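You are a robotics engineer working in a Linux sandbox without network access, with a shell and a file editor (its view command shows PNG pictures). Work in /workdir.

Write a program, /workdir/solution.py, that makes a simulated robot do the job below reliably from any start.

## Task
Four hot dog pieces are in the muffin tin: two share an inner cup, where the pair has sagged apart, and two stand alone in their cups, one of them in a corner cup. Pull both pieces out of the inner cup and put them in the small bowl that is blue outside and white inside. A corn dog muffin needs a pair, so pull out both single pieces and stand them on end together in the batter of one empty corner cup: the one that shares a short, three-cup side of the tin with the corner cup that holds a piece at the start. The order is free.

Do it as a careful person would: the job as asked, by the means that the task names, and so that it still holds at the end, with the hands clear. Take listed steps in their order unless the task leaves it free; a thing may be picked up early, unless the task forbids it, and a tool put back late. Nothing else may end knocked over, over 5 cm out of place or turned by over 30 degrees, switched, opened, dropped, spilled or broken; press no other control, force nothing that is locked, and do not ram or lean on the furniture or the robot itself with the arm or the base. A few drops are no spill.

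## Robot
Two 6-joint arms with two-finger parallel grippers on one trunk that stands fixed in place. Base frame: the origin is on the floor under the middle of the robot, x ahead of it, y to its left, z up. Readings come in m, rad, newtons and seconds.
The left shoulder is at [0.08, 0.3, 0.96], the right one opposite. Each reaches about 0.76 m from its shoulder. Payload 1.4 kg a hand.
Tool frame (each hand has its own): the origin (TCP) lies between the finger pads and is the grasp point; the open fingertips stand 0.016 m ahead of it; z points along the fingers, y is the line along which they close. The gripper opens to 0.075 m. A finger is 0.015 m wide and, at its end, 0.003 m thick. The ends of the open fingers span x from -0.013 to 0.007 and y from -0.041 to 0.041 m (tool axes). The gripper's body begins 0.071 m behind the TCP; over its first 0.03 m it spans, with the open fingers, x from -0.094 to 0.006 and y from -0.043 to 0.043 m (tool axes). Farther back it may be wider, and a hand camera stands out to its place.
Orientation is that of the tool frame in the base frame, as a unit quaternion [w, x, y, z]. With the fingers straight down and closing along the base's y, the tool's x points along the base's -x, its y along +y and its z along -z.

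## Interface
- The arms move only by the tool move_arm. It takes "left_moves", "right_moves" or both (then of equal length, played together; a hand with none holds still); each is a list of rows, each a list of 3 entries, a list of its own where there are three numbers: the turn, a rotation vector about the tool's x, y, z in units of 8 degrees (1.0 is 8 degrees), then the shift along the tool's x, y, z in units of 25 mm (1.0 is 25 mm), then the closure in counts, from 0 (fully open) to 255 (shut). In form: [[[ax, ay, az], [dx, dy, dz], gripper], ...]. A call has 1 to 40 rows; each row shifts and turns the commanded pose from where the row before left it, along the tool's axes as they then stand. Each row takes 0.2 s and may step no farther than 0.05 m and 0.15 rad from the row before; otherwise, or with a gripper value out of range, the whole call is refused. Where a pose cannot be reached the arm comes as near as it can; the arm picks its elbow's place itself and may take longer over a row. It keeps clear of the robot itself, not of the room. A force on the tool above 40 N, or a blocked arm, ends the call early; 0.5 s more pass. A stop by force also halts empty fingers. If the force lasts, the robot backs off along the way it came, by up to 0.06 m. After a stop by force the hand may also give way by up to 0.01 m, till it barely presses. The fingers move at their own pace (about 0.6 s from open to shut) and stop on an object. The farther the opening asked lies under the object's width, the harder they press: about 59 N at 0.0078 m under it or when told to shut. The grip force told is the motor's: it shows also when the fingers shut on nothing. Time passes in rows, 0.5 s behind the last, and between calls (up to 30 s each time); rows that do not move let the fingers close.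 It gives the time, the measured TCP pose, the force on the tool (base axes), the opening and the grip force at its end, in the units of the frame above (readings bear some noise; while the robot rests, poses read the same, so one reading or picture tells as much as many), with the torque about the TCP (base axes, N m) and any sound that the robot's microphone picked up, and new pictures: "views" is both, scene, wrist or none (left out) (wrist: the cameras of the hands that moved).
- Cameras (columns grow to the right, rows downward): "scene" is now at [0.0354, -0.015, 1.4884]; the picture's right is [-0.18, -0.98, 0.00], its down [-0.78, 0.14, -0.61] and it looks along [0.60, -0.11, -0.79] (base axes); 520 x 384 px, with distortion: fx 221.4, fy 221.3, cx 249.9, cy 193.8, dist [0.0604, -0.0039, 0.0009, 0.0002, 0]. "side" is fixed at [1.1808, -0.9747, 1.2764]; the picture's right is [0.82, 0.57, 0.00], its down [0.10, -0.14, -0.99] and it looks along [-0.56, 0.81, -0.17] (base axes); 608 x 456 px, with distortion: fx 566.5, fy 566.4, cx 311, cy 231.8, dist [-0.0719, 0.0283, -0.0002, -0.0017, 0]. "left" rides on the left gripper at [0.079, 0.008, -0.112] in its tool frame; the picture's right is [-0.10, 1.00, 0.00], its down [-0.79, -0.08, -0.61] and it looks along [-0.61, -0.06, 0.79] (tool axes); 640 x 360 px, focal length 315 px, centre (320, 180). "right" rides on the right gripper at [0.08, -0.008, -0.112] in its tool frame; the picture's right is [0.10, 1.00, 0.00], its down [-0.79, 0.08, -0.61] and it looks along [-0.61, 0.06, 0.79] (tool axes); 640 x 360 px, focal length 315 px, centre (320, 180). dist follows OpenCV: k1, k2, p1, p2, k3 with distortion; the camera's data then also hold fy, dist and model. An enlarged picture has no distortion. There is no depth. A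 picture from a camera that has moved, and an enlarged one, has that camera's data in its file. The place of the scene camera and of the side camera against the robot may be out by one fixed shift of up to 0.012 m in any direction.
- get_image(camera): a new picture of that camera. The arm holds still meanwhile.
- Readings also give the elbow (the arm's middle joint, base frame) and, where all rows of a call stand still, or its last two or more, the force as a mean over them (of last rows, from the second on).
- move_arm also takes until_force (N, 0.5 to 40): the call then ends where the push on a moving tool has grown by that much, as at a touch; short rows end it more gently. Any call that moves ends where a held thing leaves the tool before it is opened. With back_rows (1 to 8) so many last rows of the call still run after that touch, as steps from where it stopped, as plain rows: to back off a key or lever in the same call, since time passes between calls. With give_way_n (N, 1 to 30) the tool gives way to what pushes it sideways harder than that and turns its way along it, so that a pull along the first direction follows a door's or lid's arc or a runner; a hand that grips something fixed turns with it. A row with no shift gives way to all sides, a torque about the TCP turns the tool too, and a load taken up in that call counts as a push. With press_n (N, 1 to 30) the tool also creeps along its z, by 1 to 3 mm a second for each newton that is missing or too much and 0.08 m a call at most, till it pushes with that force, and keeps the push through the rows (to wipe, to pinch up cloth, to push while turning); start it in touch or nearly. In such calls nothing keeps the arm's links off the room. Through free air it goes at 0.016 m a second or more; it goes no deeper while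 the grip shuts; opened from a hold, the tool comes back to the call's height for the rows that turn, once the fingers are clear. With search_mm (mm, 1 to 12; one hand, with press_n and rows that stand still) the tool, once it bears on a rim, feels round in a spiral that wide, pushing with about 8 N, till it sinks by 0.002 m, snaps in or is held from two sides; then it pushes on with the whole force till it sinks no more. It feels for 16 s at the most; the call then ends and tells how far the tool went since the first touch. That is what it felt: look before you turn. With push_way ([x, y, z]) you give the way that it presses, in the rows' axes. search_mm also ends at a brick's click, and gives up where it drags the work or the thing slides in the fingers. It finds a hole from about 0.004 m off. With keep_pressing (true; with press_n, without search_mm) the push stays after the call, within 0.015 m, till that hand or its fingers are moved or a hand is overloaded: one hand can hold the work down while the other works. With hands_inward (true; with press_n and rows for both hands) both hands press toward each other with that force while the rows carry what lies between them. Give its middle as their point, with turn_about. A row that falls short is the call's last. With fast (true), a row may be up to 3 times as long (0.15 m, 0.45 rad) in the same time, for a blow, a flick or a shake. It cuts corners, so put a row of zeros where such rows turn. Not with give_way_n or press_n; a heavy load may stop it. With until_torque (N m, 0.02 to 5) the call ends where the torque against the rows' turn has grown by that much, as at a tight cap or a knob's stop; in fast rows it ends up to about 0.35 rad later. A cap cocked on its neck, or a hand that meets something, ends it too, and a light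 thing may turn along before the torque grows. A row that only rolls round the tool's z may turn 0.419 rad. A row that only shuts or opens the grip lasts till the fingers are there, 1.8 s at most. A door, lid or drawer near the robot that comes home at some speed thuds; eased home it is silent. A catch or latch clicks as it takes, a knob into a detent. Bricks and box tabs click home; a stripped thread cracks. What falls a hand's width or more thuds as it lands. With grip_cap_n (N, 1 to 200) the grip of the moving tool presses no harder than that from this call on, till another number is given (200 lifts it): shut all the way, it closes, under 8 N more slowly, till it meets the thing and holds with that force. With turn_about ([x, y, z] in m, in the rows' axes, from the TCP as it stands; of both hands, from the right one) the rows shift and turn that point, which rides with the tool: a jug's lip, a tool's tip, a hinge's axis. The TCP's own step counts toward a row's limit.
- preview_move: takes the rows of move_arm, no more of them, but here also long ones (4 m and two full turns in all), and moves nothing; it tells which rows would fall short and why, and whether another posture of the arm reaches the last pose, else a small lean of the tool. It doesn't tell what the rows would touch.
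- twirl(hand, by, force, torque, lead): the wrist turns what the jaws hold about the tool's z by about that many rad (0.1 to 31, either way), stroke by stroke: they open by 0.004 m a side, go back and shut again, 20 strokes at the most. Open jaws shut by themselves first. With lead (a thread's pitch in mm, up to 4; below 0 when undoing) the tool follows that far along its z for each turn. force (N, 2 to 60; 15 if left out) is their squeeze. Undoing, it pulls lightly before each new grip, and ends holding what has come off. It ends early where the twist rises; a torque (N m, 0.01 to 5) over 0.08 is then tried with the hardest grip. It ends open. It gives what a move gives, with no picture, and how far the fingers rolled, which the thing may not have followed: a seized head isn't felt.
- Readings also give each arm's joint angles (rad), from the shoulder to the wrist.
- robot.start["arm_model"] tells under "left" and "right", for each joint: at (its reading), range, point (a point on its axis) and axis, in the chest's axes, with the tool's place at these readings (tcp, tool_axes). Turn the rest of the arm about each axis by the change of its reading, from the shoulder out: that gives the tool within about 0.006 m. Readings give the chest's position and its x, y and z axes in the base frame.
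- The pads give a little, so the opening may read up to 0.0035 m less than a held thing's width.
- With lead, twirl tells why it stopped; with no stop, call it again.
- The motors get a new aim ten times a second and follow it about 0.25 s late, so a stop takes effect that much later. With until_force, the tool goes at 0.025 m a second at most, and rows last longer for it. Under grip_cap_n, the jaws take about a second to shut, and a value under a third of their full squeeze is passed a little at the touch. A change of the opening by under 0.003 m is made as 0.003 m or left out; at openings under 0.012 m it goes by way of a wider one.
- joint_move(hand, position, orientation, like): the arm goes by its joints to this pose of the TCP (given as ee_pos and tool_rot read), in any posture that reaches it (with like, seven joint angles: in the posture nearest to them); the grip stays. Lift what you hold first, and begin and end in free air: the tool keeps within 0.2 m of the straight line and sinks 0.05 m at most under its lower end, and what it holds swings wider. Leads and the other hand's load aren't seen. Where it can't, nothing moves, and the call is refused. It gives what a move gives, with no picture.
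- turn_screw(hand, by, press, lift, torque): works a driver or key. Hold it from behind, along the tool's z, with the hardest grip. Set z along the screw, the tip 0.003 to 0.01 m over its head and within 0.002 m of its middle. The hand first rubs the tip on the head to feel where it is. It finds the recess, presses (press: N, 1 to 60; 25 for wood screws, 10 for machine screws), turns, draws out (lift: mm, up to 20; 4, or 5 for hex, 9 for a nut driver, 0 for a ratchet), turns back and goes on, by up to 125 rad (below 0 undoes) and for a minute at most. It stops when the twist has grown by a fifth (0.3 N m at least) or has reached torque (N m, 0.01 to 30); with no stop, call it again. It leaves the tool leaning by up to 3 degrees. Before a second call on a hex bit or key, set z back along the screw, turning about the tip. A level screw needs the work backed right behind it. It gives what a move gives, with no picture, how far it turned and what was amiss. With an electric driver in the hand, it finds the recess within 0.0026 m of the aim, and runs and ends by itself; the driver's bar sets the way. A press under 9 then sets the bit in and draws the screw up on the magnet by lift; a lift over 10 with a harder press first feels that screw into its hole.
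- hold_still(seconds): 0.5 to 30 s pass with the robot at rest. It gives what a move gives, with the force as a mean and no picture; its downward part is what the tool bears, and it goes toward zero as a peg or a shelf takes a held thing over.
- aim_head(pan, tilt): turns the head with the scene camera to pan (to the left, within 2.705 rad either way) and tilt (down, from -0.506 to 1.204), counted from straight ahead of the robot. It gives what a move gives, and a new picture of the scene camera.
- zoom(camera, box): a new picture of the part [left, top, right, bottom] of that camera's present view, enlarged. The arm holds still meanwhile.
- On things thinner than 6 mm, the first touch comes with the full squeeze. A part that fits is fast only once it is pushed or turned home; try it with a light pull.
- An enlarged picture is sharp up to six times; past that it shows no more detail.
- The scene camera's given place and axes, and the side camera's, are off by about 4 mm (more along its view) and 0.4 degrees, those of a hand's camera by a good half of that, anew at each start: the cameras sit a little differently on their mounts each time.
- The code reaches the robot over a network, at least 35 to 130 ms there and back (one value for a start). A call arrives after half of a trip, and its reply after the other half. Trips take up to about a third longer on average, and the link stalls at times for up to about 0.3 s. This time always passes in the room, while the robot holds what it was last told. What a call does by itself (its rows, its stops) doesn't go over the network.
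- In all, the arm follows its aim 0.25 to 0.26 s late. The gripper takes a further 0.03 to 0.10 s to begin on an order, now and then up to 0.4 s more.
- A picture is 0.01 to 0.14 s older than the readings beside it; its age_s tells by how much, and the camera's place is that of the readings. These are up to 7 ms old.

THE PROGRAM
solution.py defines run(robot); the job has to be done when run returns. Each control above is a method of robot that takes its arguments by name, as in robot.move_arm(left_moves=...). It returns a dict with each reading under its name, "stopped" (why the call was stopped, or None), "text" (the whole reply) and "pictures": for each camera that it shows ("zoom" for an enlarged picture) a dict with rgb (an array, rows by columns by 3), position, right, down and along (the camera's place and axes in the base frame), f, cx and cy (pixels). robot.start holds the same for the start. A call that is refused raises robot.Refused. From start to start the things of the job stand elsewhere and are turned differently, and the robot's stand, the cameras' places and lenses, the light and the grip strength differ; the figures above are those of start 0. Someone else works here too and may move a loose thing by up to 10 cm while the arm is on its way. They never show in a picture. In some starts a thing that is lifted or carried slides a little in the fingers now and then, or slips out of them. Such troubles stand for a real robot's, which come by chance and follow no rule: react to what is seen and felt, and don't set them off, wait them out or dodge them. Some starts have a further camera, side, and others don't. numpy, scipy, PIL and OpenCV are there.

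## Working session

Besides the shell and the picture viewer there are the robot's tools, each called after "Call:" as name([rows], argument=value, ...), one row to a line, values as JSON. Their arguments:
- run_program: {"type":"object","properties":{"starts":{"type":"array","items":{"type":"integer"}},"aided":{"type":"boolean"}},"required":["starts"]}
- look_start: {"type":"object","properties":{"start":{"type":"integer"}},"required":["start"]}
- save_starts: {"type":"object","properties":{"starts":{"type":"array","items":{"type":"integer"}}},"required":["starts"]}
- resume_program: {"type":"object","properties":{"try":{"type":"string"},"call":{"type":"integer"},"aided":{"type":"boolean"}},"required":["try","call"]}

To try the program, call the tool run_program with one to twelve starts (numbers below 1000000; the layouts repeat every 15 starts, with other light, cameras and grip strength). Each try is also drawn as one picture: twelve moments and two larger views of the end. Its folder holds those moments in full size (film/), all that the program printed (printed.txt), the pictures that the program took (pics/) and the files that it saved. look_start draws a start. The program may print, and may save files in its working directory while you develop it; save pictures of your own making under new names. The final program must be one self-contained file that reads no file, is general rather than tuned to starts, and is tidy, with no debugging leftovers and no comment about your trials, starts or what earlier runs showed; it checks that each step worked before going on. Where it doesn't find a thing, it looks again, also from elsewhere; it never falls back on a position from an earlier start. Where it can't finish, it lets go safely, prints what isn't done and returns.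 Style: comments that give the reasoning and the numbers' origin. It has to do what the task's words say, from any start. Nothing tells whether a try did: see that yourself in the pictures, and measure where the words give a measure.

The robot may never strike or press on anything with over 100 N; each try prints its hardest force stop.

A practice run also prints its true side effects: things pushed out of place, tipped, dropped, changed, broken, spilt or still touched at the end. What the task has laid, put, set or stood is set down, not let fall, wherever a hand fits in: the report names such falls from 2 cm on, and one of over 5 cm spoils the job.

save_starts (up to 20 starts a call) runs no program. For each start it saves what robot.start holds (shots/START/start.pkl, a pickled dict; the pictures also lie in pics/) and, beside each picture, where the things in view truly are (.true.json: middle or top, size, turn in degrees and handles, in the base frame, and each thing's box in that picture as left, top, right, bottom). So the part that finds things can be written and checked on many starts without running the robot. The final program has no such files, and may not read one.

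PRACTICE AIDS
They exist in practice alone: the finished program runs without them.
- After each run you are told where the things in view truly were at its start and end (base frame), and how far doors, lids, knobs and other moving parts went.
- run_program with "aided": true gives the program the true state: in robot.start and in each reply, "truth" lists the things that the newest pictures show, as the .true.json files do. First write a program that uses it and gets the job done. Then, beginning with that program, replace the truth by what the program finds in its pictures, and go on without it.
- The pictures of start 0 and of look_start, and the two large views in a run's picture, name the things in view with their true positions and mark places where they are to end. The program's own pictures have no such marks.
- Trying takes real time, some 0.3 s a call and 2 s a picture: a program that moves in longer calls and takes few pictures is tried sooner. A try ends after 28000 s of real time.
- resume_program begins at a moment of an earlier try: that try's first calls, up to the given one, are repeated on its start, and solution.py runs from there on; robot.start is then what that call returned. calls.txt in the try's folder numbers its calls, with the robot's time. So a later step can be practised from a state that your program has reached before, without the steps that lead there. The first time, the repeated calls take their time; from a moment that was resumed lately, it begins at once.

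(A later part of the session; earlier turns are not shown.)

View /workdir/my/o2.png

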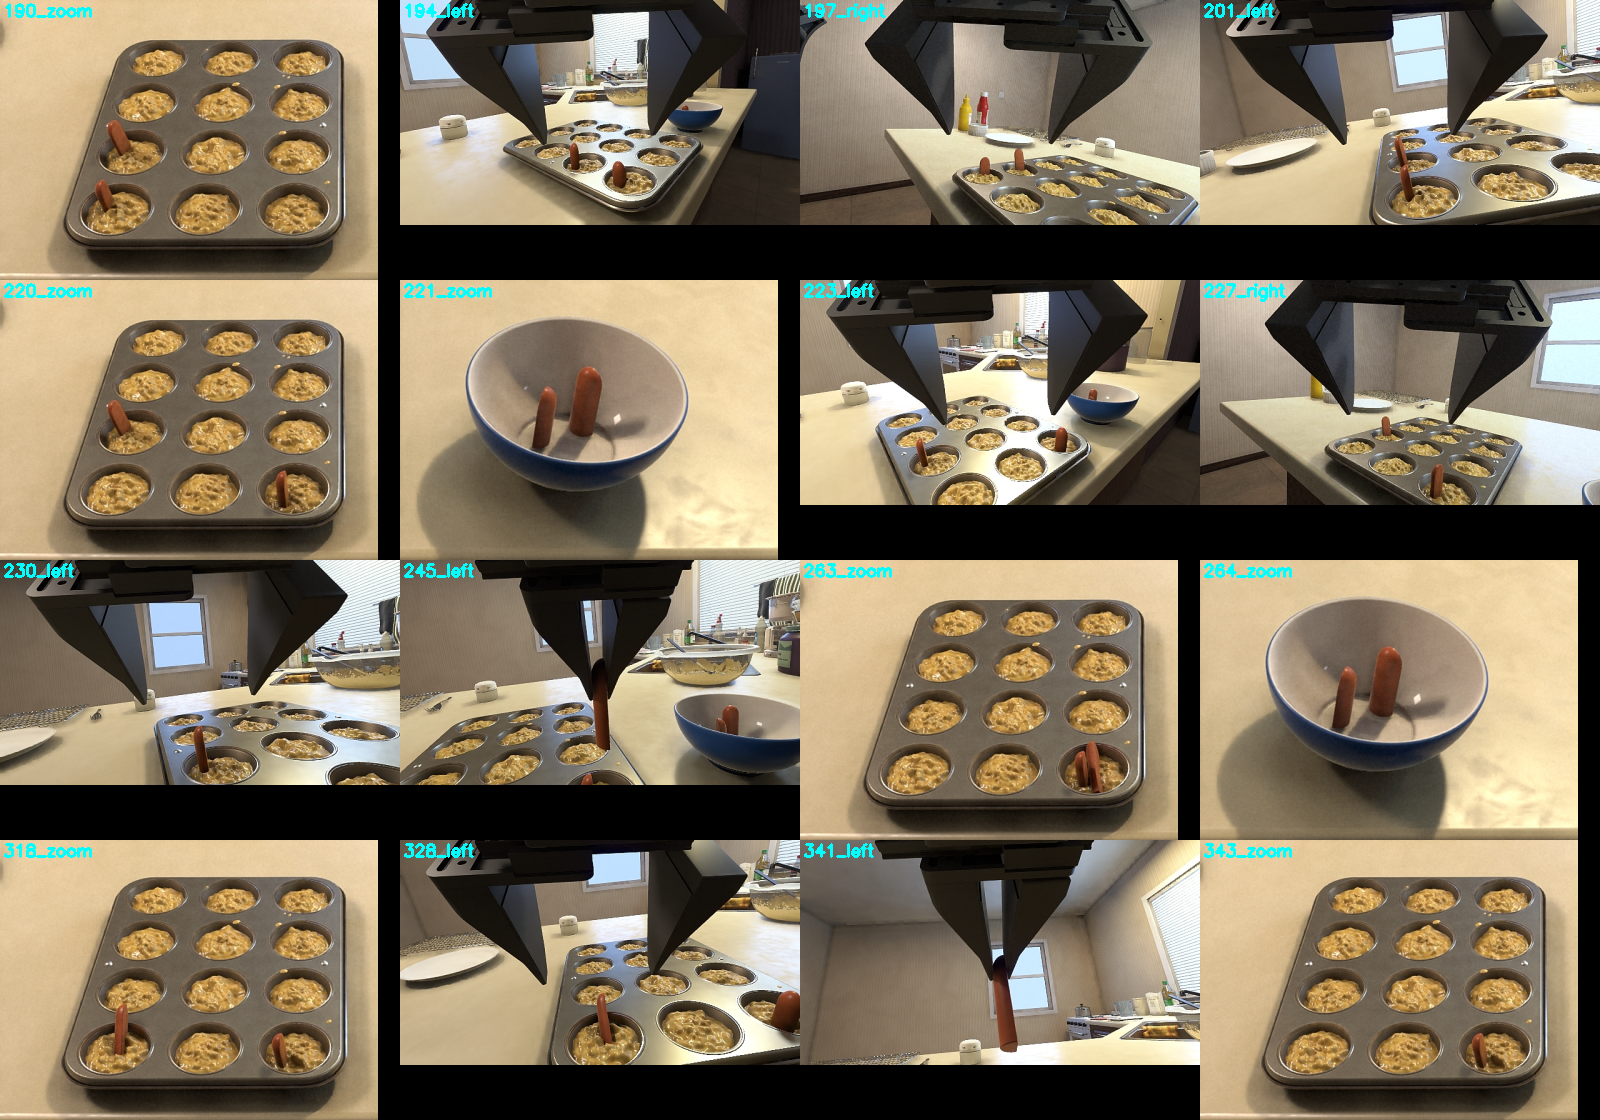

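```bash
cd /workdir && python3 - <<'E'
import cv2,numpy as np
d='runs/033_start1052/pics/'
names=['263_zoom','267_left','270_right','274_left','304_left','321_left','347_left','362_zoom','365_left','368_right','372_left','385_left','399_zoom','402_left','409_left','425_zoom']
cells=[]
for n in names:
    im=cv2.imread(d+n+'.png')
    if 'zoom' not in n: im=im[::-1,::-1]; im=im[80:,120:520]
    else:
        h,w=im.shape[:2]; im=im[h//2:,w//2:]
    h,w=im.shape[:2]; s=min(400/w,280/h)
    im=cv2.resize(im,None,fx=s,fy=s,interpolation=cv2.INTER_AREA)
    c=np.zeros((280,400,3),np.uint8); c[:im.shape[0],:im.shape[1]]=im
    cv2.putText(c,n,(3,16),0,.55,(255,255,0),2); cells.append(c)
cv2.imwrite('my/o2.png',np.vstack([np.hstack(cells[k:k+4]) for k in range(0,16,4)]))
E
```

```text
(no output)
```

View /workdir/my/o2.png

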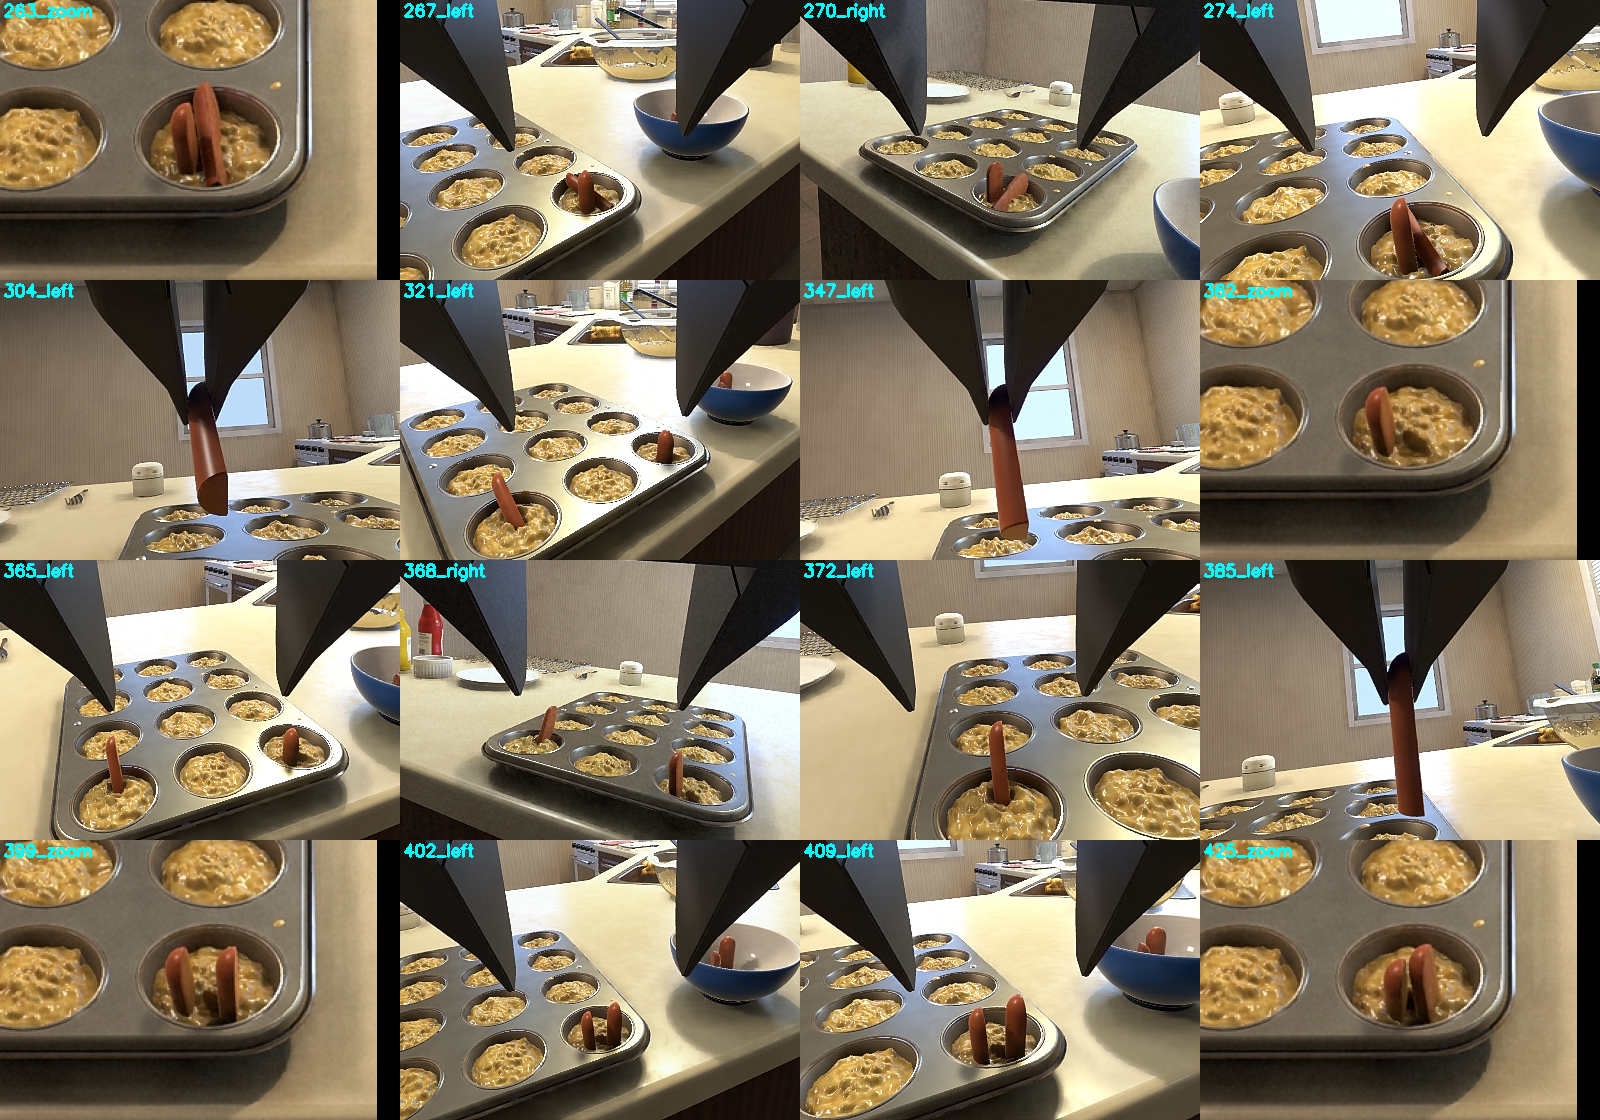

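```bash
cd /workdir && grep -n -E '^(class |def )|^    def ' solution.py | sed -n 50,200p | cut -c1-110; wc -l src/*.py
```

```text
406:    def __init__(self, top, up, face, length=PIECE_LENGTH):
414:    def at(self, depth):
418:    def displaced(self, R, t):
421:    def reversed(self):
424:    def spun(self, angle):
427:    def varied(self, x):
431:    def half_width(self, direction):
434:    def distance(self, points):
441:    def outline(self, view, pixels):
451:    def cover(self, view, pixels, softness):
456:def patch_round(piece, view, counter, margin):
469:def fit_piece(guess, views, counter, spread, others=()):
475:    def intrusion(piece):
508:def red_points(views, counter, centre, radius):
521:def guesses_for(cluster, counter):
525:    def along(up, face):
539:def rests_outside_bowl(piece, counter):
546:def find_pieces(views, counter, centre, radius, expected=()):
549:    def best_fit(guesses, others):
553:    def refit(pieces, least):
602:def mask_gripper(view, p, R, width):
611:def find_fingertip(brightness, guess):
624:def mount_error(view, brightness, p, R):
656:def tool_axes(yaw, tilt):
663:class Arm:
668:    def __init__(self, start, side):
681:    def chain(self, q):
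691:    def pose(self, q):
695:    def solve(self, p, R, q):
712:class Hand:
715:    def __init__(self, robot, side):
727:    def read(self, reply):
736:    def p(self):
740:    def R(self):
743:    def joints_for(self, p, R):
746:    def send(self, rows, **options):
759:    def rows_to(self, p, R):
768:    def path(self, poses, step):
778:    def follow(self, path, ways=0):
793:    def move(self, *poses, step=0.03):
798:    def creep(self, p, R, heights=(0.001, 0, 0)):
808:    def lower(self, p, R):
818:    def rise(self):
826:    def jaws(self, *widths):
833:    def narrow(self, width):
837:    def steady_squeeze(self):
848:    def pinch(self, across):
868:    def view(self):
884:    def register(self, view, thing, spread, least):
906:def pad_point(depth):
911:def hand_points(width):
928:def off_line(a, b):
933:def beyond(value, allowed, scale):
938:def cheapest(cost, p, R):
942:class Grasp:
945:    def __init__(self, hand, p, R, opening, piece=None, from_top=0, across=False):
949:    def resembles(self, other):
952:    def held(self):
960:class Planner:
963:    def __init__(self, hands, counter):
972:    def others(self, *names):
975:    def cup_of(self, piece):
979:    def reach_cost(hand, p, R):
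985:    def pose_cost(self, cost, hand, p, R, width, pieces):
998:    def headroom(self, p, R, width):
1003:    def grasps(self, hand, piece, from_top, across, slack, others):
1047:    def stand_pose(self, hand, name, held, cup):
1084:    def bowl_pose(self, hand, name, held):
1103:    def placing(self, hand, name, held, cup):
1106:    def route(self, name, piece, cup):
1126:    def free_cups(self, name):
1132:    def plan(self, name):
1149:    def press_plan(self):
1187:class Job(Planner):
1188:    def __init__(self, robot):
1202:    def park(self, hand):
1210:    def zoom(self, centre, half):
1221:    def candidates(self, known, spot):
1229:    def locate_tin(self):
1255:    def locate_bowl(self):
1267:    def locate_both(self):
1274:    def look(self, hand, target, bearing):
1293:    def survey(self, scene, target, centre, radius, expected):
1305:    def survey_tin(self, scene):
1317:    def name_pieces(self, found):
1336:    def note(self, name, piece, scene):
1342:    def update(self):
1360:    def account_for(self, name, red):
1387:    def hover(hand, p, R, back, height):
1392:    def approach(self, grasp):
1401:    def pick(self, name, grasp, cup):
1424:    def over_cup(self, hand, p, R):
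1431:    def over_bowl(self, hand, p, R):
1448:    def put(self):
1478:    def release(self, held, slack):
1488:    def put_back(self):
1495:    def press_together(self):
1522:    def stands(self, name, lean=UPRIGHT):
1531:    def gap(self):
1537:    def todo(self):
1542:    def step(self):
1561:    def recover(self):
1577:    def prepare(self):
1585:    def do(self):
1607:    def undone(self):
1615:def run(robot):
   454 src/act.py
   258 src/ctl.py
   166 src/ctl_old.py
   137 src/dbg.py
    77 src/head.py
   272 src/job.py
   558 src/see.py
  1922 total
```

```bash
cd /workdir && sed -n 712,905p solution.py
```

```text
class Hand:
    """One arm with its gripper and camera. p and R are the tool's pose as corrected by the latest picture."""

    def __init__(self, robot, side):
        self.robot, self.side, self.arm = robot, side, Arm(robot.start, side)
        self.sign = 1 if side == "left" else -1
        self.shoulder = self.arm.points[0]
        self.shift, self.twist = np.zeros(3), np.eye(3)     # from the pose as read to the true one
        self.mount, self.brightest = np.zeros(3), 0         # the camera's offset, and the picture it is found in
        self.closure = 0
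        self.read(robot.start)
        self.aim = self.sent_aim = self.arm.pose(self.q)    # the commanded pose, which rows are steps from
        self.way = np.zeros(6)                              # which way each joint last went
        self.trim = np.zeros(6)                             # what it lagged beyond its PLAY in this descent

    def read(self, reply):
        self.q = np.array(reply[self.side + "_joint angles"])[Arm.JOINTS]
        w, x, y, z = reply[self.side + "_tool_rot"]
        self.read_p = np.array(reply[self.side + "_ee_pos"])
        self.read_R = Rotation.from_quat([x, y, z, w]).as_matrix()
        self.width = reply[self.side + "_width"]
        self.squeeze = reply[self.side + "_grasp_force"]

    @property
    def p(self):
        return self.read_p + self.shift

    @property
    def R(self):
        return self.read_R @ self.twist

    def joints_for(self, p, R):
        return self.arm.solve(p - self.shift, R @ self.twist.T, self.q)

    def send(self, rows, **options):
        try:
            reply = self.robot.move_arm(**{self.side + "_moves": rows}, **options)
        except self.robot.Refused as refusal:
            self.aim = self.sent_aim
            raise Setback(f"the {self.side} arm refused a move: {refusal}") from None
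        self.read(reply)
        self.sent_aim = self.aim
        if reply["stopped"] or any("out of reach" in key for key in reply):
            self.aim = self.sent_aim = self.read_p, self.read_R     # the robot then commands where it is
            raise Setback(reply["stopped"] or f"a pose is out of the {self.side} arm's reach")
        return reply

    def rows_to(self, p, R):
        """Rows from the commanded pose to this one, within the limits of 0.05 m and 0.15 rad a row."""
        p0, R0 = self.aim
        spin = turn_vector(R0.T @ R)
        count = int(max(size(p - p0) / 0.045, size(spin) / 0.14)) + 1
        self.aim = p, R
        shifts = [(p - p0) @ R0 @ turn(spin * row / count) / count for row in range(count)]
        return [[(np.degrees(spin) / count / 8).tolist(), (shift / 0.025).tolist(), self.closure] for shift in shifts]

    def path(self, poses, step):
        """Joint angles along straight lines through the poses, at most step apart."""
        path, p0, R0 = [], self.p, self.R
        for p, R in poses:
            spin = turn_vector(R0.T @ R)
            count = int(max(size(p - p0) / step, size(spin) / min(0.12, 6 * step))) + 1
            path += [(p0 + share * (p - p0), R0 @ turn(share * spin)) for share in np.arange(1, count + 1) / count]
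            p0, R0 = p, R
        return self.joints_for(*map(np.array, zip(*path)))[0]

    def follow(self, path, ways=0):
        """Commands each joint ahead of the path by its play, the way that it goes unless ways names one."""
        rows, anchor = [], self.q
        for q in path:
            moving = np.abs(q - anchor) > 0.002
            self.way = np.where(ways, ways, np.where(moving, np.sign(q - anchor), self.way))
            anchor = np.where(moving, q, anchor)
            lead = q + self.way * PLAY + self.trim
            rows += self.rows_to(*self.arm.pose(np.clip(lead, self.arm.low - 0.025, self.arm.high + 0.025)))
            if len(rows) > 30:      # a call takes 40
                self.send(rows)
                rows = []
        if rows:
            self.send(rows)

    def move(self, *poses, step=0.03):
        """Good to about 5 mm. A row lasts 0.2 s, so step sets the speed."""
        self.trim = np.zeros(6)
        self.follow(self.path(poses, step))

    def creep(self, p, R, heights=(0.001, 0, 0)):
        """Goes down through these heights over p, making up for most of what each joint lags at each."""
        above, there = self.joints_for(np.array([p + 0.012 * UP, p]), np.array([R, R]))[0]
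        downward = np.sign(there - above) * (np.abs(there - above) > 0.005)
        for height in heights:
            if self.p[2] - p[2] > max(height, 0.0012):
                path = self.path([(p + height * UP, R)], 0.005)
                self.follow(path, downward)
                self.trim = self.trim + 0.6 * np.clip(path[-1] - self.q, -0.015, 0.015)

    def lower(self, p, R):
        """Good to about 2 mm, since no joint turns back on the last 3 cm. After an overshoot it starts over."""
        for _ in range(3):
            self.move((p + 0.03 * UP, R), step=0.015)
            self.creep(p, R, (0.018, 0.009, 0.003, 0.001, 0, 0))
            if self.p[2] - p[2] > 0.003:    # a sticking joint that breaks free can lift the hand again
                self.creep(p, R)
            if self.p[2] - p[2] > -0.0025:
                break

    def rise(self):
        """Straight up to the travel height, slowly for the 3 cm that a piece sticks in the batter."""
        p, R = self.p, self.R
        if p[2] < HOVER - 0.035:
            self.move((p + 0.03 * UP, R), step=0.006)
        if p[2] < HOVER - 0.01:
            self.move((np.r_[p[:2], HOVER], R), step=0.015)

    def jaws(self, *widths):
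        """A piece that shifts between closing fingers can stop the call; the readings tell what came of it."""
        closures = [int(round(255 * (1 - np.clip(width / OPEN, 0, 1)))) for width in widths]
        self.closure = closures[-1]
        with suppress(Setback):
            self.send([[[0, 0, 0], [0, 0, 0], closure] for closure in closures])

    def narrow(self, width):
        """Closes by 5 mm a row, so that a piece is nudged over, not flicked."""
        self.jaws(*np.arange(self.width - 0.005, width + 0.003, -0.005), width)

    def steady_squeeze(self):
        """The grip force once the fingers rest, for they may overshoot and open again; a crushing one at once."""
        for _ in range(6):
            width, squeeze = self.width, self.squeeze
            if squeeze > 40:
                break
            self.read(self.robot.hold_still(seconds=0.5))
            if abs(self.width - width) < 0.0005 and abs(self.squeeze - squeeze) < 2.5:
                break
        return self.squeeze

    def pinch(self, across):
        """Closes on a piece's faces, or across its width, by narrower and narrower openings till it is held."""
        if not across:
            self.narrow(THIN_OPENINGS[0] + RUN_UP)
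            across = self.squeeze > GENTLE and self.steady_squeeze() > GENTLE
        for opening in (WIDE_OPENINGS if across else []) + THIN_OPENINGS:
            for _ in range(3):
                if abs(self.width - opening - RUN_UP) > 0.002:
                    self.narrow(opening + RUN_UP)
                if self.squeeze < GENTLE:
                    self.jaws(opening)
                if self.steady_squeeze() < GENTLE:
                    break
                opening += 0.0003
            else:
                raise Setback("the fingers get no gentle hold")
            if self.squeeze > HELD:
                return
        raise Setback("the fingers met nothing")

    def view(self):
        """A picture from this hand's camera, placed by the corrected pose; a still row brings fresh readings too."""
        reply = self.send([[[0, 0, 0], [0, 0, 0], self.closure]], views="wrist")
        view = View(reply["pictures"][self.side])
        if self.width > OPEN - 0.001:
            # The dark fingers stay put while the background changes, so they show best in the brightest of all.
            self.brightest = np.maximum(self.brightest, view.rgb.mean(2))
            error = mount_error(view, self.brightest, self.read_p, self.read_R)
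            if error is not None:
                self.mount = error
        view.p += self.read_R @ self.mount
        R = self.R @ self.read_R.T
        view.displace(R, self.p - R @ self.read_p)
        mask_gripper(view, self.p, self.R, self.width)
        return view

    def register(self, view, thing, spread, least):
        """Corrects the hand's pose and the view by where the thing shows; False if it is not where expected."""
        for seed in range(3):
            (R, t), quality = fit_rims(view, thing, self.p, spread, seed)
            p = R.T @ (self.p - t)
            if quality > least and size(p - self.p) < 3.5 * spread[0]:
                view.displace(R.T, -R.T @ t)
                self.shift, self.twist = p - self.read_p, self.read_R.T @ R.T @ self.R
                return True
        return False


# ---------------------------------------------------------------------------------------------------------------------
# Planning: every pose is the cheapest of a fan of headings and tilts. A cost term is (deviation / what is harmless)
# squared, so sums under about 4 are comfortable; a pose that collides or is out of reach costs infinity.
# ---------------------------------------------------------------------------------------------------------------------

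TILTS = np.radians(np.arange(10, 66, 2.5))          # the arms reach the counter only with the fingers tilted forward
SWINGS = np.radians(np.arange(-52.5, 53, 7.5))      # headings, either side of the line from the shoulder
FINGER_POINTS = 64                                  # the first so many of hand_points lie on the fingers
```

```bash
cd /workdir && sed -n 1187,1620p solution.py
```

```text
class Job(Planner):
    def __init__(self, robot):
        super().__init__([Hand(robot, "left"), Hand(robot, "right")], Counter())
        self.robot = robot
        self.scene = None                           # the scene camera's whole view
        self.scene_fix = np.eye(3), np.zeros(3)     # corrects its pose so that the tin lies level at its height
        self.views = {}                             # for each piece, the enlarged scene view it was last found in
        self.bowl_red = 0
        self.load = None                            # name, grasp, the piece in the tool frame, the cup it goes to
        self.not_found = []                         # a piece's name for each search that was in vain
        self.false_alarms = 0                       # times in a row that a hand missed a bowl which had not moved
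        self.presses = self.setbacks = 0

    # Finding the tin and the bowl

    def park(self, hand):
        """Before its shoulder and turned outward, an arm is clear of the counter, the other and the head's view."""
        yaw = hand.sign * np.radians(25)
        home = np.r_[(hand.shoulder + 0.28 * level(yaw))[:2], HOVER + 0.02]
        if size(hand.p - home) > 0.03:
            hand.rise()
            hand.move((home, tool_axes(yaw, np.radians(38))), step=0.04)

    def zoom(self, centre, half):
        """An enlarged scene view of the box with this centre and these half sides."""
        pixels = self.scene.project(centre + np.array(grid(*[(-h, h) for h in half])).T)
        box = np.clip([np.floor(pixels.min(0)), np.ceil(pixels.max(0))], 0, self.scene.red.shape[::-1])
        try:
            view = View(self.robot.zoom(camera="scene", box=box.astype(int).ravel().tolist())["pictures"]["zoom"])
        except self.robot.Refused as refusal:
            raise Setback(f"no enlarged picture: {refusal}") from None
        view.displace(*self.scene_fix)
        return view

    def candidates(self, known, spot):
        """Places to try: where the thing was last seen, then what the head spots ahead, left, right and lower."""
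        if known:
            yield known
        for pan, tilt in ((0, 0.8), (0.35, 0.85), (-0.35, 0.85), (0, 1.0)):
            self.scene = View(self.robot.aim_head(pan=pan, tilt=tilt)["pictures"]["scene"])
            yield from spot(self.scene)

    def locate_tin(self):
        """Finds the tin and returns its enlarged view."""
        old = self.counter.tin
        for guess in self.candidates(old, spot_tins):
            self.scene_fix = np.eye(3), np.zeros(3)
            view = self.zoom(guess.centre, np.abs(guess.axes[:, :2]) @ TIN_HALF + 0.025)
            (R, t), quality = fit_rims(view, guess, guess.centre, SCENE_TIN_FIT)
            if quality > 0.76:      # a fit that is off by a whole row has at most 9 of the 12 rims
                break
        else:
            raise Setback("the muffin tin is not to be seen")
        seen = R @ guess.centre + t
        tin = Tin(seen, heading(R @ guess.axes[:, 0]))
        fix = tin.axes @ (R @ guess.axes).T
        self.scene_fix = fix, tin.centre - fix @ seen
        view.displace(*self.scene_fix)
        if old:     # if it has been moved, its cups keep their numbers and its pieces went along
            if np.cos(tin.yaw - old.yaw) < 0:
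                tin = Tin(tin.centre, tin.yaw + np.pi)
            R = tin.axes @ old.axes.T
            for name, piece in self.pieces.items():
                if old.outside(piece.middle) < 0:
                    self.pieces[name] = piece.displaced(R, tin.centre - R @ old.centre)
        self.counter.tin = tin
        return view

    def locate_bowl(self):
        """Finds the bowl, by its size and its blue outside, and returns its enlarged view."""
        for guess in self.candidates(self.counter.bowl, spot_bowls):
            view = self.zoom(guess.centre - 0.03 * UP, [0.1, 0.1, 0.035])
            (R, t), quality = fit_rims(view, guess, guess.centre, SCENE_BOWL_FIT)
            bowl = Bowl(R @ guess.centre + t)
            _, _, wall, inside, blue = bowl.probes(view)
            if quality > 0.7 and np.median(sample(blue, view.project(wall)) - sample(blue, view.project(inside))) > 0.2:
                self.counter.bowl = bowl
                return view
        raise Setback("the blue bowl is not to be seen")

    def locate_both(self):
        for hand in self.hands:
            self.park(hand)
        return self.locate_tin(), self.locate_bowl()

    # Finding the pieces

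    def look(self, hand, target, bearing):
        """A hand's view of the target from about 0.3 m and that far round to its own side; None if there is none."""
        yaw, tilt, distance = grid(-hand.sign * np.radians(np.arange(-15, 71, 5)), np.radians(np.arange(25, 51, 5)),
                                   [0.3, 0.34, 0.38])
        R = tool_axes(yaw, tilt)
        # The picture begins 8 degrees off the fingers' direction and their tips show at 29; the target goes between.
        p = target - distance[:, None] * tool_axes(yaw, tilt + np.radians(23))[:, :, 2] - R @ CAMERA
        cost = ((-hand.sign * yaw - bearing) / 0.25) ** 2 + ((tilt - 0.55) / 0.2) ** 2 + (distance - 0.3) / 0.05
        cost[np.minimum(p, p + R @ CAMERA)[:, 2] < HOVER - 0.025] = np.inf
        cost, p, R = cheapest(cost + self.reach_cost(hand, p, R), p, R)
        if not np.isfinite(cost):
            return None
        hand.move((p, R), step=0.04)
        view = hand.view()
        self_placed = (hand.register(view, self.counter.tin, FIRST_FIT, 0.5)
                       or hand.register(view, self.counter.bowl, BOWL_FIT, 0.6))
        self.park(hand)
        return view if self_placed else None

    def survey(self, scene, target, centre, radius, expected):
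        """The pieces round centre, from the scene view and two hand views; after a setback, from other sides."""
        views = [scene]
        for bearing in np.roll([0.87, 0.6, 0.3], -self.setbacks):
            for hand in self.hands:
                view = len(views) < 3 and self.look(hand, target, bearing)
                if view:
                    views.append(view)
        if len(views) < 3:
            raise Setback("the hands' cameras make out neither the tin nor the bowl")
        return find_pieces(views, self.counter, centre, radius, expected)

    def survey_tin(self, scene):
        """The pieces in and on the tin. The hands aim at the middle of the red that the scene view shows there."""
        tin, height = self.counter.tin, TIN_TOP + 0.015
        rows, columns = np.nonzero(cv2.erode(scene.red, np.ones((3, 3))) > 0.9)
        rays = scene.rays(np.c_[columns, rows].astype(float))
        spots = scene.p + rays * (height - scene.p[2]) / rays[:, 2:]
        spots = spots[tin.outside(spots) < 0]
        middle = (spots.min(0) + spots.max(0)) / 2 if len(spots) else tin.centre
        expected = [piece for piece in self.others() if tin.outside(piece.middle) < 0]
        found = self.survey(scene, np.r_[middle[:2], height], tin.centre, 0.21, expected)
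        return [piece for piece in found if tin.outside(piece.middle) < 0.01][:len(self.pieces) or None]

    def name_pieces(self, found):
        """Tells the pair from the singles by their cups, and the goal from the single in a corner."""
        cups = [self.cup_of(piece) for piece in found]
        pair, singles = ([k for k, cup in enumerate(cups) if cup is not None and cups.count(cup) == n] for n in (2, 1))
        corners = [cups[k] for k in singles if cups[k] in CORNER_MATES]
        if len(pair) != 2 or len(singles) != 2 or len(corners) != 1:
            raise Setback("a pair and two single pieces, one in a corner cup, are not what is seen")
        self.goal = CORNER_MATES[corners[0]]
        pair.sort(key=lambda k: found[k].lean)      # the upright one first: that makes room to right the other
        singles.sort(key=lambda k: cups[k] != corners[0])
        self.pair = ["upright piece of the pair", "sagging piece of the pair"]
        self.singles = ["single piece from the corner", "other single piece"]
        for name, k in zip(self.pair + self.singles, pair + singles):
            # The foot is hidden, but an upright piece stands on the floor. A leaning one is taken to be short, so that
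            # it is set down too deep, where it slides in the fingers, rather than too high.
            piece = found[k]
            length = (piece.top[2] - CUP_FLOOR) / piece.up[2] if piece.lean < UPRIGHT else 0.05
            self.pieces[name] = Piece(piece.top, piece.up, piece.face, np.clip(length, 0.045, 0.068))

    def note(self, name, piece, scene):
        """Takes over a new pose, but keeps the known length."""
        length = self.pieces[name].length
        top = piece.top if piece.lean < LYING else piece.middle + piece.up * length / 2
        self.pieces[name], self.views[name] = Piece(top, piece.up, piece.face, length), scene

    def update(self):
        """Looks at everything afresh, and so checks what the last step did."""
        scene, bowl_view = self.locate_both()
        found = self.survey_tin(scene)
        if not self.pair:
            self.name_pieces(found)
        # The root favours "one piece went far and the others stayed" over "several shifted a little".
        names = list(self.pieces)
        moved = np.array([[size(old.at(0.015) - new.at(0.015)) for new in found] for old in self.others()])
        rows, columns = linear_sum_assignment(np.sqrt(moved.reshape(len(names), len(found))))
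        for row, column in zip(rows, columns):
            self.note(names[row], found[column], scene)
        red = self.counter.bowl.red_area(bowl_view)
        for row, name in enumerate(names):
            if row not in rows:
                self.account_for(name, red)
        self.bowl_red = red

    def account_for(self, name, red):
        """A piece that has left the tin shows as new red in the bowl (3 to 12 cm²), or is sought on the counter."""
        bowl, last = self.counter.bowl, self.pieces[name].middle
        on_its_way = name in self.pair and self.made and self.made[-1][0] == name
        arrived = on_its_way and bowl.radius(last) < 0.15 and red > self.bowl_red + 0.0002
        if not arrived:
            place = np.r_[last[:2], WORKTOP + 0.02]
            scene = self.zoom(place, [0.17, 0.17, 0.02])
            nearby = [piece for piece in self.others() if size(piece.middle - place) < 0.12]
            strays = [piece for piece in self.survey(scene, place, place, 0.16, nearby)
                      if all(size(piece.middle - other.middle) > 0.012 for other in self.others(name))]
            if strays:
                self.note(name, min(strays, key=lambda piece: size(piece.middle - place)), scene)
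                return
            # It may also lie behind the first piece, or have pushed that out of sight.
            arrived = on_its_way and bowl.radius(last) < BOWL_RIM and red > 0.0001
        if arrived:
            self.in_bowl[name] = self.pieces[name].foot - bowl.centre
        else:
            self.not_found.append(name)
            if self.not_found.count(name) < 3:      # after looks from all three sides, the job goes on without it
                raise Setback(f"the {name} is not to be seen")
        del self.pieces[name]

    # Handling them

    @staticmethod
    def hover(hand, p, R, back, height):
        """A view from over p and a little back, in nearly the final posture, so that its correction holds there."""
        hand.move((np.r_[p[:2], height] - back * level(heading(R[:, 2])), R))
        return hand.view()

    def approach(self, grasp):
        hand = grasp.hand
        view = self.hover(hand, grasp.p, grasp.R, 0.05, max(grasp.p[2], TIN_TOP + 0.02) + 0.065)
        if not hand.register(view, self.counter.tin, NEXT_FIT, 0.45):
            if self.counter.tin.outside(grasp.p) < 0:
                raise Setback("the tin is not where it was")
            hand.register(view, self.counter.bowl, BOWL_FIT, 0.6)
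        return view

    def pick(self, name, grasp, cup):
        piece, hand, R = self.pieces[name], grasp.hand, grasp.R
        views = [self.approach(grasp), self.views[name]]
        seen, match, _ = fit_piece(piece, views, self.counter, CLOSE, self.others(name))
        if match < 0.5 or size(seen.middle - piece.middle) > 0.008:
            raise Setback(f"the {name} is not where it was")
        depth = (piece.top - grasp.piece.at(grasp.from_top)) @ piece.up
        p = grasp.p + (seen.at(depth) - piece.at(depth)) * [1, 1, 0]
        hand.jaws(grasp.opening)
        if piece.lean < SLANTED and grasp.opening > 0.055:
            # Wide-open tips sweep over the cup's rim as they close, so they go the last bit down only when inside it.
            hand.lower(p + 0.003 * UP, R)
            hand.narrow(0.026)
            hand.creep(p, R)
        else:
            hand.lower(p - 0.0015 * UP * (piece.lean > LYING), R)   # a lying piece is too thin to stop short of
        self.made.append((name, grasp))
        hand.pinch(grasp.across)
        grasp.across = hand.width > 0.013
        grasp.p = grasp.p + (hand.p - p) * UP
        self.load = name, grasp, grasp.held(), cup
        hand.rise()

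    def over_cup(self, hand, p, R):
        view = self.hover(hand, p, R, 0.01, HOVER)
        if not hand.register(view, self.counter.tin, NEXT_FIT, 0.45):
            self.locate_both()
            raise Setback("the tin is not where it was")
        return view

    def over_bowl(self, hand, p, R):
        """The hand's view from over the bowl, once it is sure that the bowl is still there.

        Only the far half of the rim shows from here, and a bowl that has been moved can still match most of that, so
        the fit has to be about as good as the best of a wide search. But glare can wash out the white rim. If the head
        then finds the bowl unmoved, a poorer fit will do, and after a second time the hand's last correction.
        """
        bowl, view = self.counter.bowl, self.hover(hand, p, R, 0.03, HOVER)
        least = 0.45 if self.false_alarms else max(0.6, fit_rims(view, bowl, hand.p, MOVED_BOWL_FIT)[1] - 0.05)
        if not hand.register(view, bowl, BOWL_FIT, least) and self.false_alarms < 2:
            self.locate_both()
            moved = size(self.counter.bowl.centre - bowl.centre) > 0.01
            self.false_alarms = 0 if moved else self.false_alarms + 1
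            raise Setback("the bowl is not where it was" if moved else "the hand's camera does not make out the bowl")
        self.false_alarms = 0
        return view

    def put(self):
        name, grasp, held, target = self.load
        hand = grasp.hand
        if hand.squeeze < HELD / 2:
            raise Setback(f"the {name} is not in the fingers")
        # The pose as corrected on the way can put a target at the limit of the reach beyond it.
        for cup in [target] + self.free_cups(name)[:4]:
            cost, p, R = self.placing(hand, name, held, cup)
            if np.isfinite(cost):
                break
            self.fell_short.append((hand, cup))
        else:
            self.put_back()
            raise Setback(f"the {hand.side} hand finds no place for the {name}")
        view = self.over_bowl(hand, p, R) if cup is None else self.over_cup(hand, p, R)
        # The same picture shows the whole piece, and so whether it has slid in the fingers.
        seen, match, _ = fit_piece(held.displaced(hand.R, hand.p), [view], self.counter, IN_HAND, self.others(name))
        if match > 0.5:
            held = seen.displaced(hand.R.T, -hand.R.T @ hand.p)
            cost, *pose = self.placing(hand, name, held, cup)
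            if np.isfinite(cost):
                p, R = pose
        hand.move((np.r_[p[:2], HOVER], R))
        try:
            hand.lower(p, R)
        except Setback:
            if hand.p[2] > p[2] + 0.012:    # lower down, it is the foot that has landed and slides in the light grip
                raise
        self.release(held, 0.015 if cup is None else 0.006)

    def release(self, held, slack):
        """Opens only by slack till the fingers are up, so that they push nothing beside the piece."""
        name, hand = self.load[0], self.load[1].hand
        placed = held.displaced(hand.R, hand.p)
        self.pieces[name] = Piece(placed.top, placed.up, placed.face, self.pieces[name].length)
        self.load = None
        hand.jaws(hand.width + slack)
        hand.rise()
        hand.jaws(OPEN)

    def put_back(self):
        _, grasp, held, _ = self.load
        grasp.hand.rise()
        grasp.hand.move((np.r_[grasp.p[:2], HOVER], grasp.R))
        grasp.hand.lower(grasp.p, grasp.R)
        self.release(held, 0.01)

    def press_together(self):
        """Closes the gap that the finger needed: shuts round both singles till they just touch."""
        self.presses += 1
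        grasp = self.press_plan()
        if grasp is None:
            raise Setback("neither hand gets round both single pieces")
        hand = grasp.hand
        self.approach(grasp)
        hand.jaws(grasp.opening)
        hand.lower(grasp.p, grasp.R)
        closing, pieces = hand.R[:, 1], [self.pieces[name] for name in self.singles]
        halves = [piece.half_width(closing) for piece in pieces]
        hand.narrow(2 * sum(halves) + 0.003)
        if hand.squeeze < HELD:
            hand.jaws(2 * sum(halves) - 0.001)
        hand.steady_squeeze()
        hand.jaws(hand.width + 0.012)
        # The next look starts from where they should now be: either side of the TCP, and righted.
        order = np.sign((pieces[0].top - pieces[1].top) @ closing)
        for name, piece, offset in zip(self.singles, pieces, (order * halves[1], -order * halves[0])):
            top = piece.top + closing * (offset - (piece.top - hand.p) @ closing)
            self.pieces[name] = Piece(top, piece.up - closing * (piece.up @ closing), piece.face, piece.length)
        hand.rise()
        hand.jaws(OPEN)

    # The course of the job

    def stands(self, name, lean=UPRIGHT):
        """Whether this is a single that stands in the goal cup, its foot well down in the batter.

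        Once the two are pressed together they prop each other, and their merged outlines read up to 7 degrees too much.
        """
        piece, most = self.pieces.get(name), lean + 0.12 * (self.presses > 0)
        return (piece and name in self.singles and self.cup_of(piece) == self.goal and piece.lean < most
                and piece.foot[2] < CUP_FLOOR + 0.012)

    def gap(self):
        """Between the singles, near their tops."""
        a, b = (self.pieces[name] for name in self.singles)
        between = (a.at(0.012) - b.at(0.012)) * [1, 1, 0]
        return size(between) - a.half_width(unit(between)) - b.half_width(unit(between))

    def todo(self):
        """The pieces still to be moved, one that is in the goal cup's way first."""
        names = [name for name in self.pieces if not self.stands(name)]
        return sorted(names, key=lambda name: self.cup_of(self.pieces[name]) != self.goal)

    def step(self):
        """Does the next thing that is missing; False if a fresh look shows nothing more to do."""
        if self.load:
            self.put()
            return True
        self.update()
        for name in self.todo():
            grasp, cup = self.plan(name)
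            if grasp:
                self.pick(name, grasp, cup)
                self.put()
                return True
        if all(self.stands(name, SLANTED) for name in self.singles) and self.gap() > TOGETHER and self.presses < 2:
            self.press_together()
            return True
        if self.todo():
            raise Setback("no hand can take the " + " or the ".join(self.todo()))
        return False

    def recover(self):
        """After a setback: feels whether the load is still held, lets go of anything else, and lifts both hands."""
        if self.load:
            name, grasp, held, _ = self.load
            if grasp.hand.steady_squeeze() < HELD / 2:
                self.pieces[name] = held.displaced(grasp.hand.R, grasp.hand.p)      # it will be sought under there
                self.load = None
        for hand in self.hands:
            empty = not self.load or hand is not self.load[1].hand
            if empty and hand.width < 0.024:
                hand.jaws(hand.width + 0.012)
            with suppress(Setback):
                hand.rise()
            if empty and hand.closure:
                hand.jaws(OPEN)

    def prepare(self):
        """The hands begin lower than the counter and close to its edge: back off, then up, then a first picture."""
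        for hand in self.hands:
            back = hand.p - [0.02, 0, 0]
            hand.move((back, hand.R), (np.r_[back[:2], max(back[2], WORKTOP + 0.08)], hand.R))
            self.park(hand)
            hand.view()

    def do(self):
        """True if the last look showed nothing more to do. Otherwise a held piece is put back and the arms park."""
        with suppress(Setback):
            self.prepare()
        for _ in range(MOST_STEPS):
            try:
                if not self.step():
                    return True
            except Setback as setback:
                print("Setback:", setback)
                self.recover()
                self.setbacks += 1
                if self.setbacks == MOST_SETBACKS:
                    break
        if self.load:
            with suppress(Setback):
                self.put_back()
        for hand in self.hands:
            with suppress(Setback):
                self.park(hand)
        return False

    def undone(self):
        if not self.pair:
            return ["the pieces were not found, and nothing was moved"]
        missing = [f"the {name} is not in the bowl" for name in self.pair if name not in self.in_bowl]
        missing += [f"the {name} does not stand in the corner cup" for name in self.singles if not self.stands(name)]
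        return missing or (["the single pieces stand apart"] if self.gap() > TOGETHER else [])


def run(robot):
    job = Job(robot)
    checked = job.do()
    missing = job.undone() or ([] if checked else ["the last look at the result"])
    print("Not done: " + "; ".join(missing) if missing else "Done.")
```

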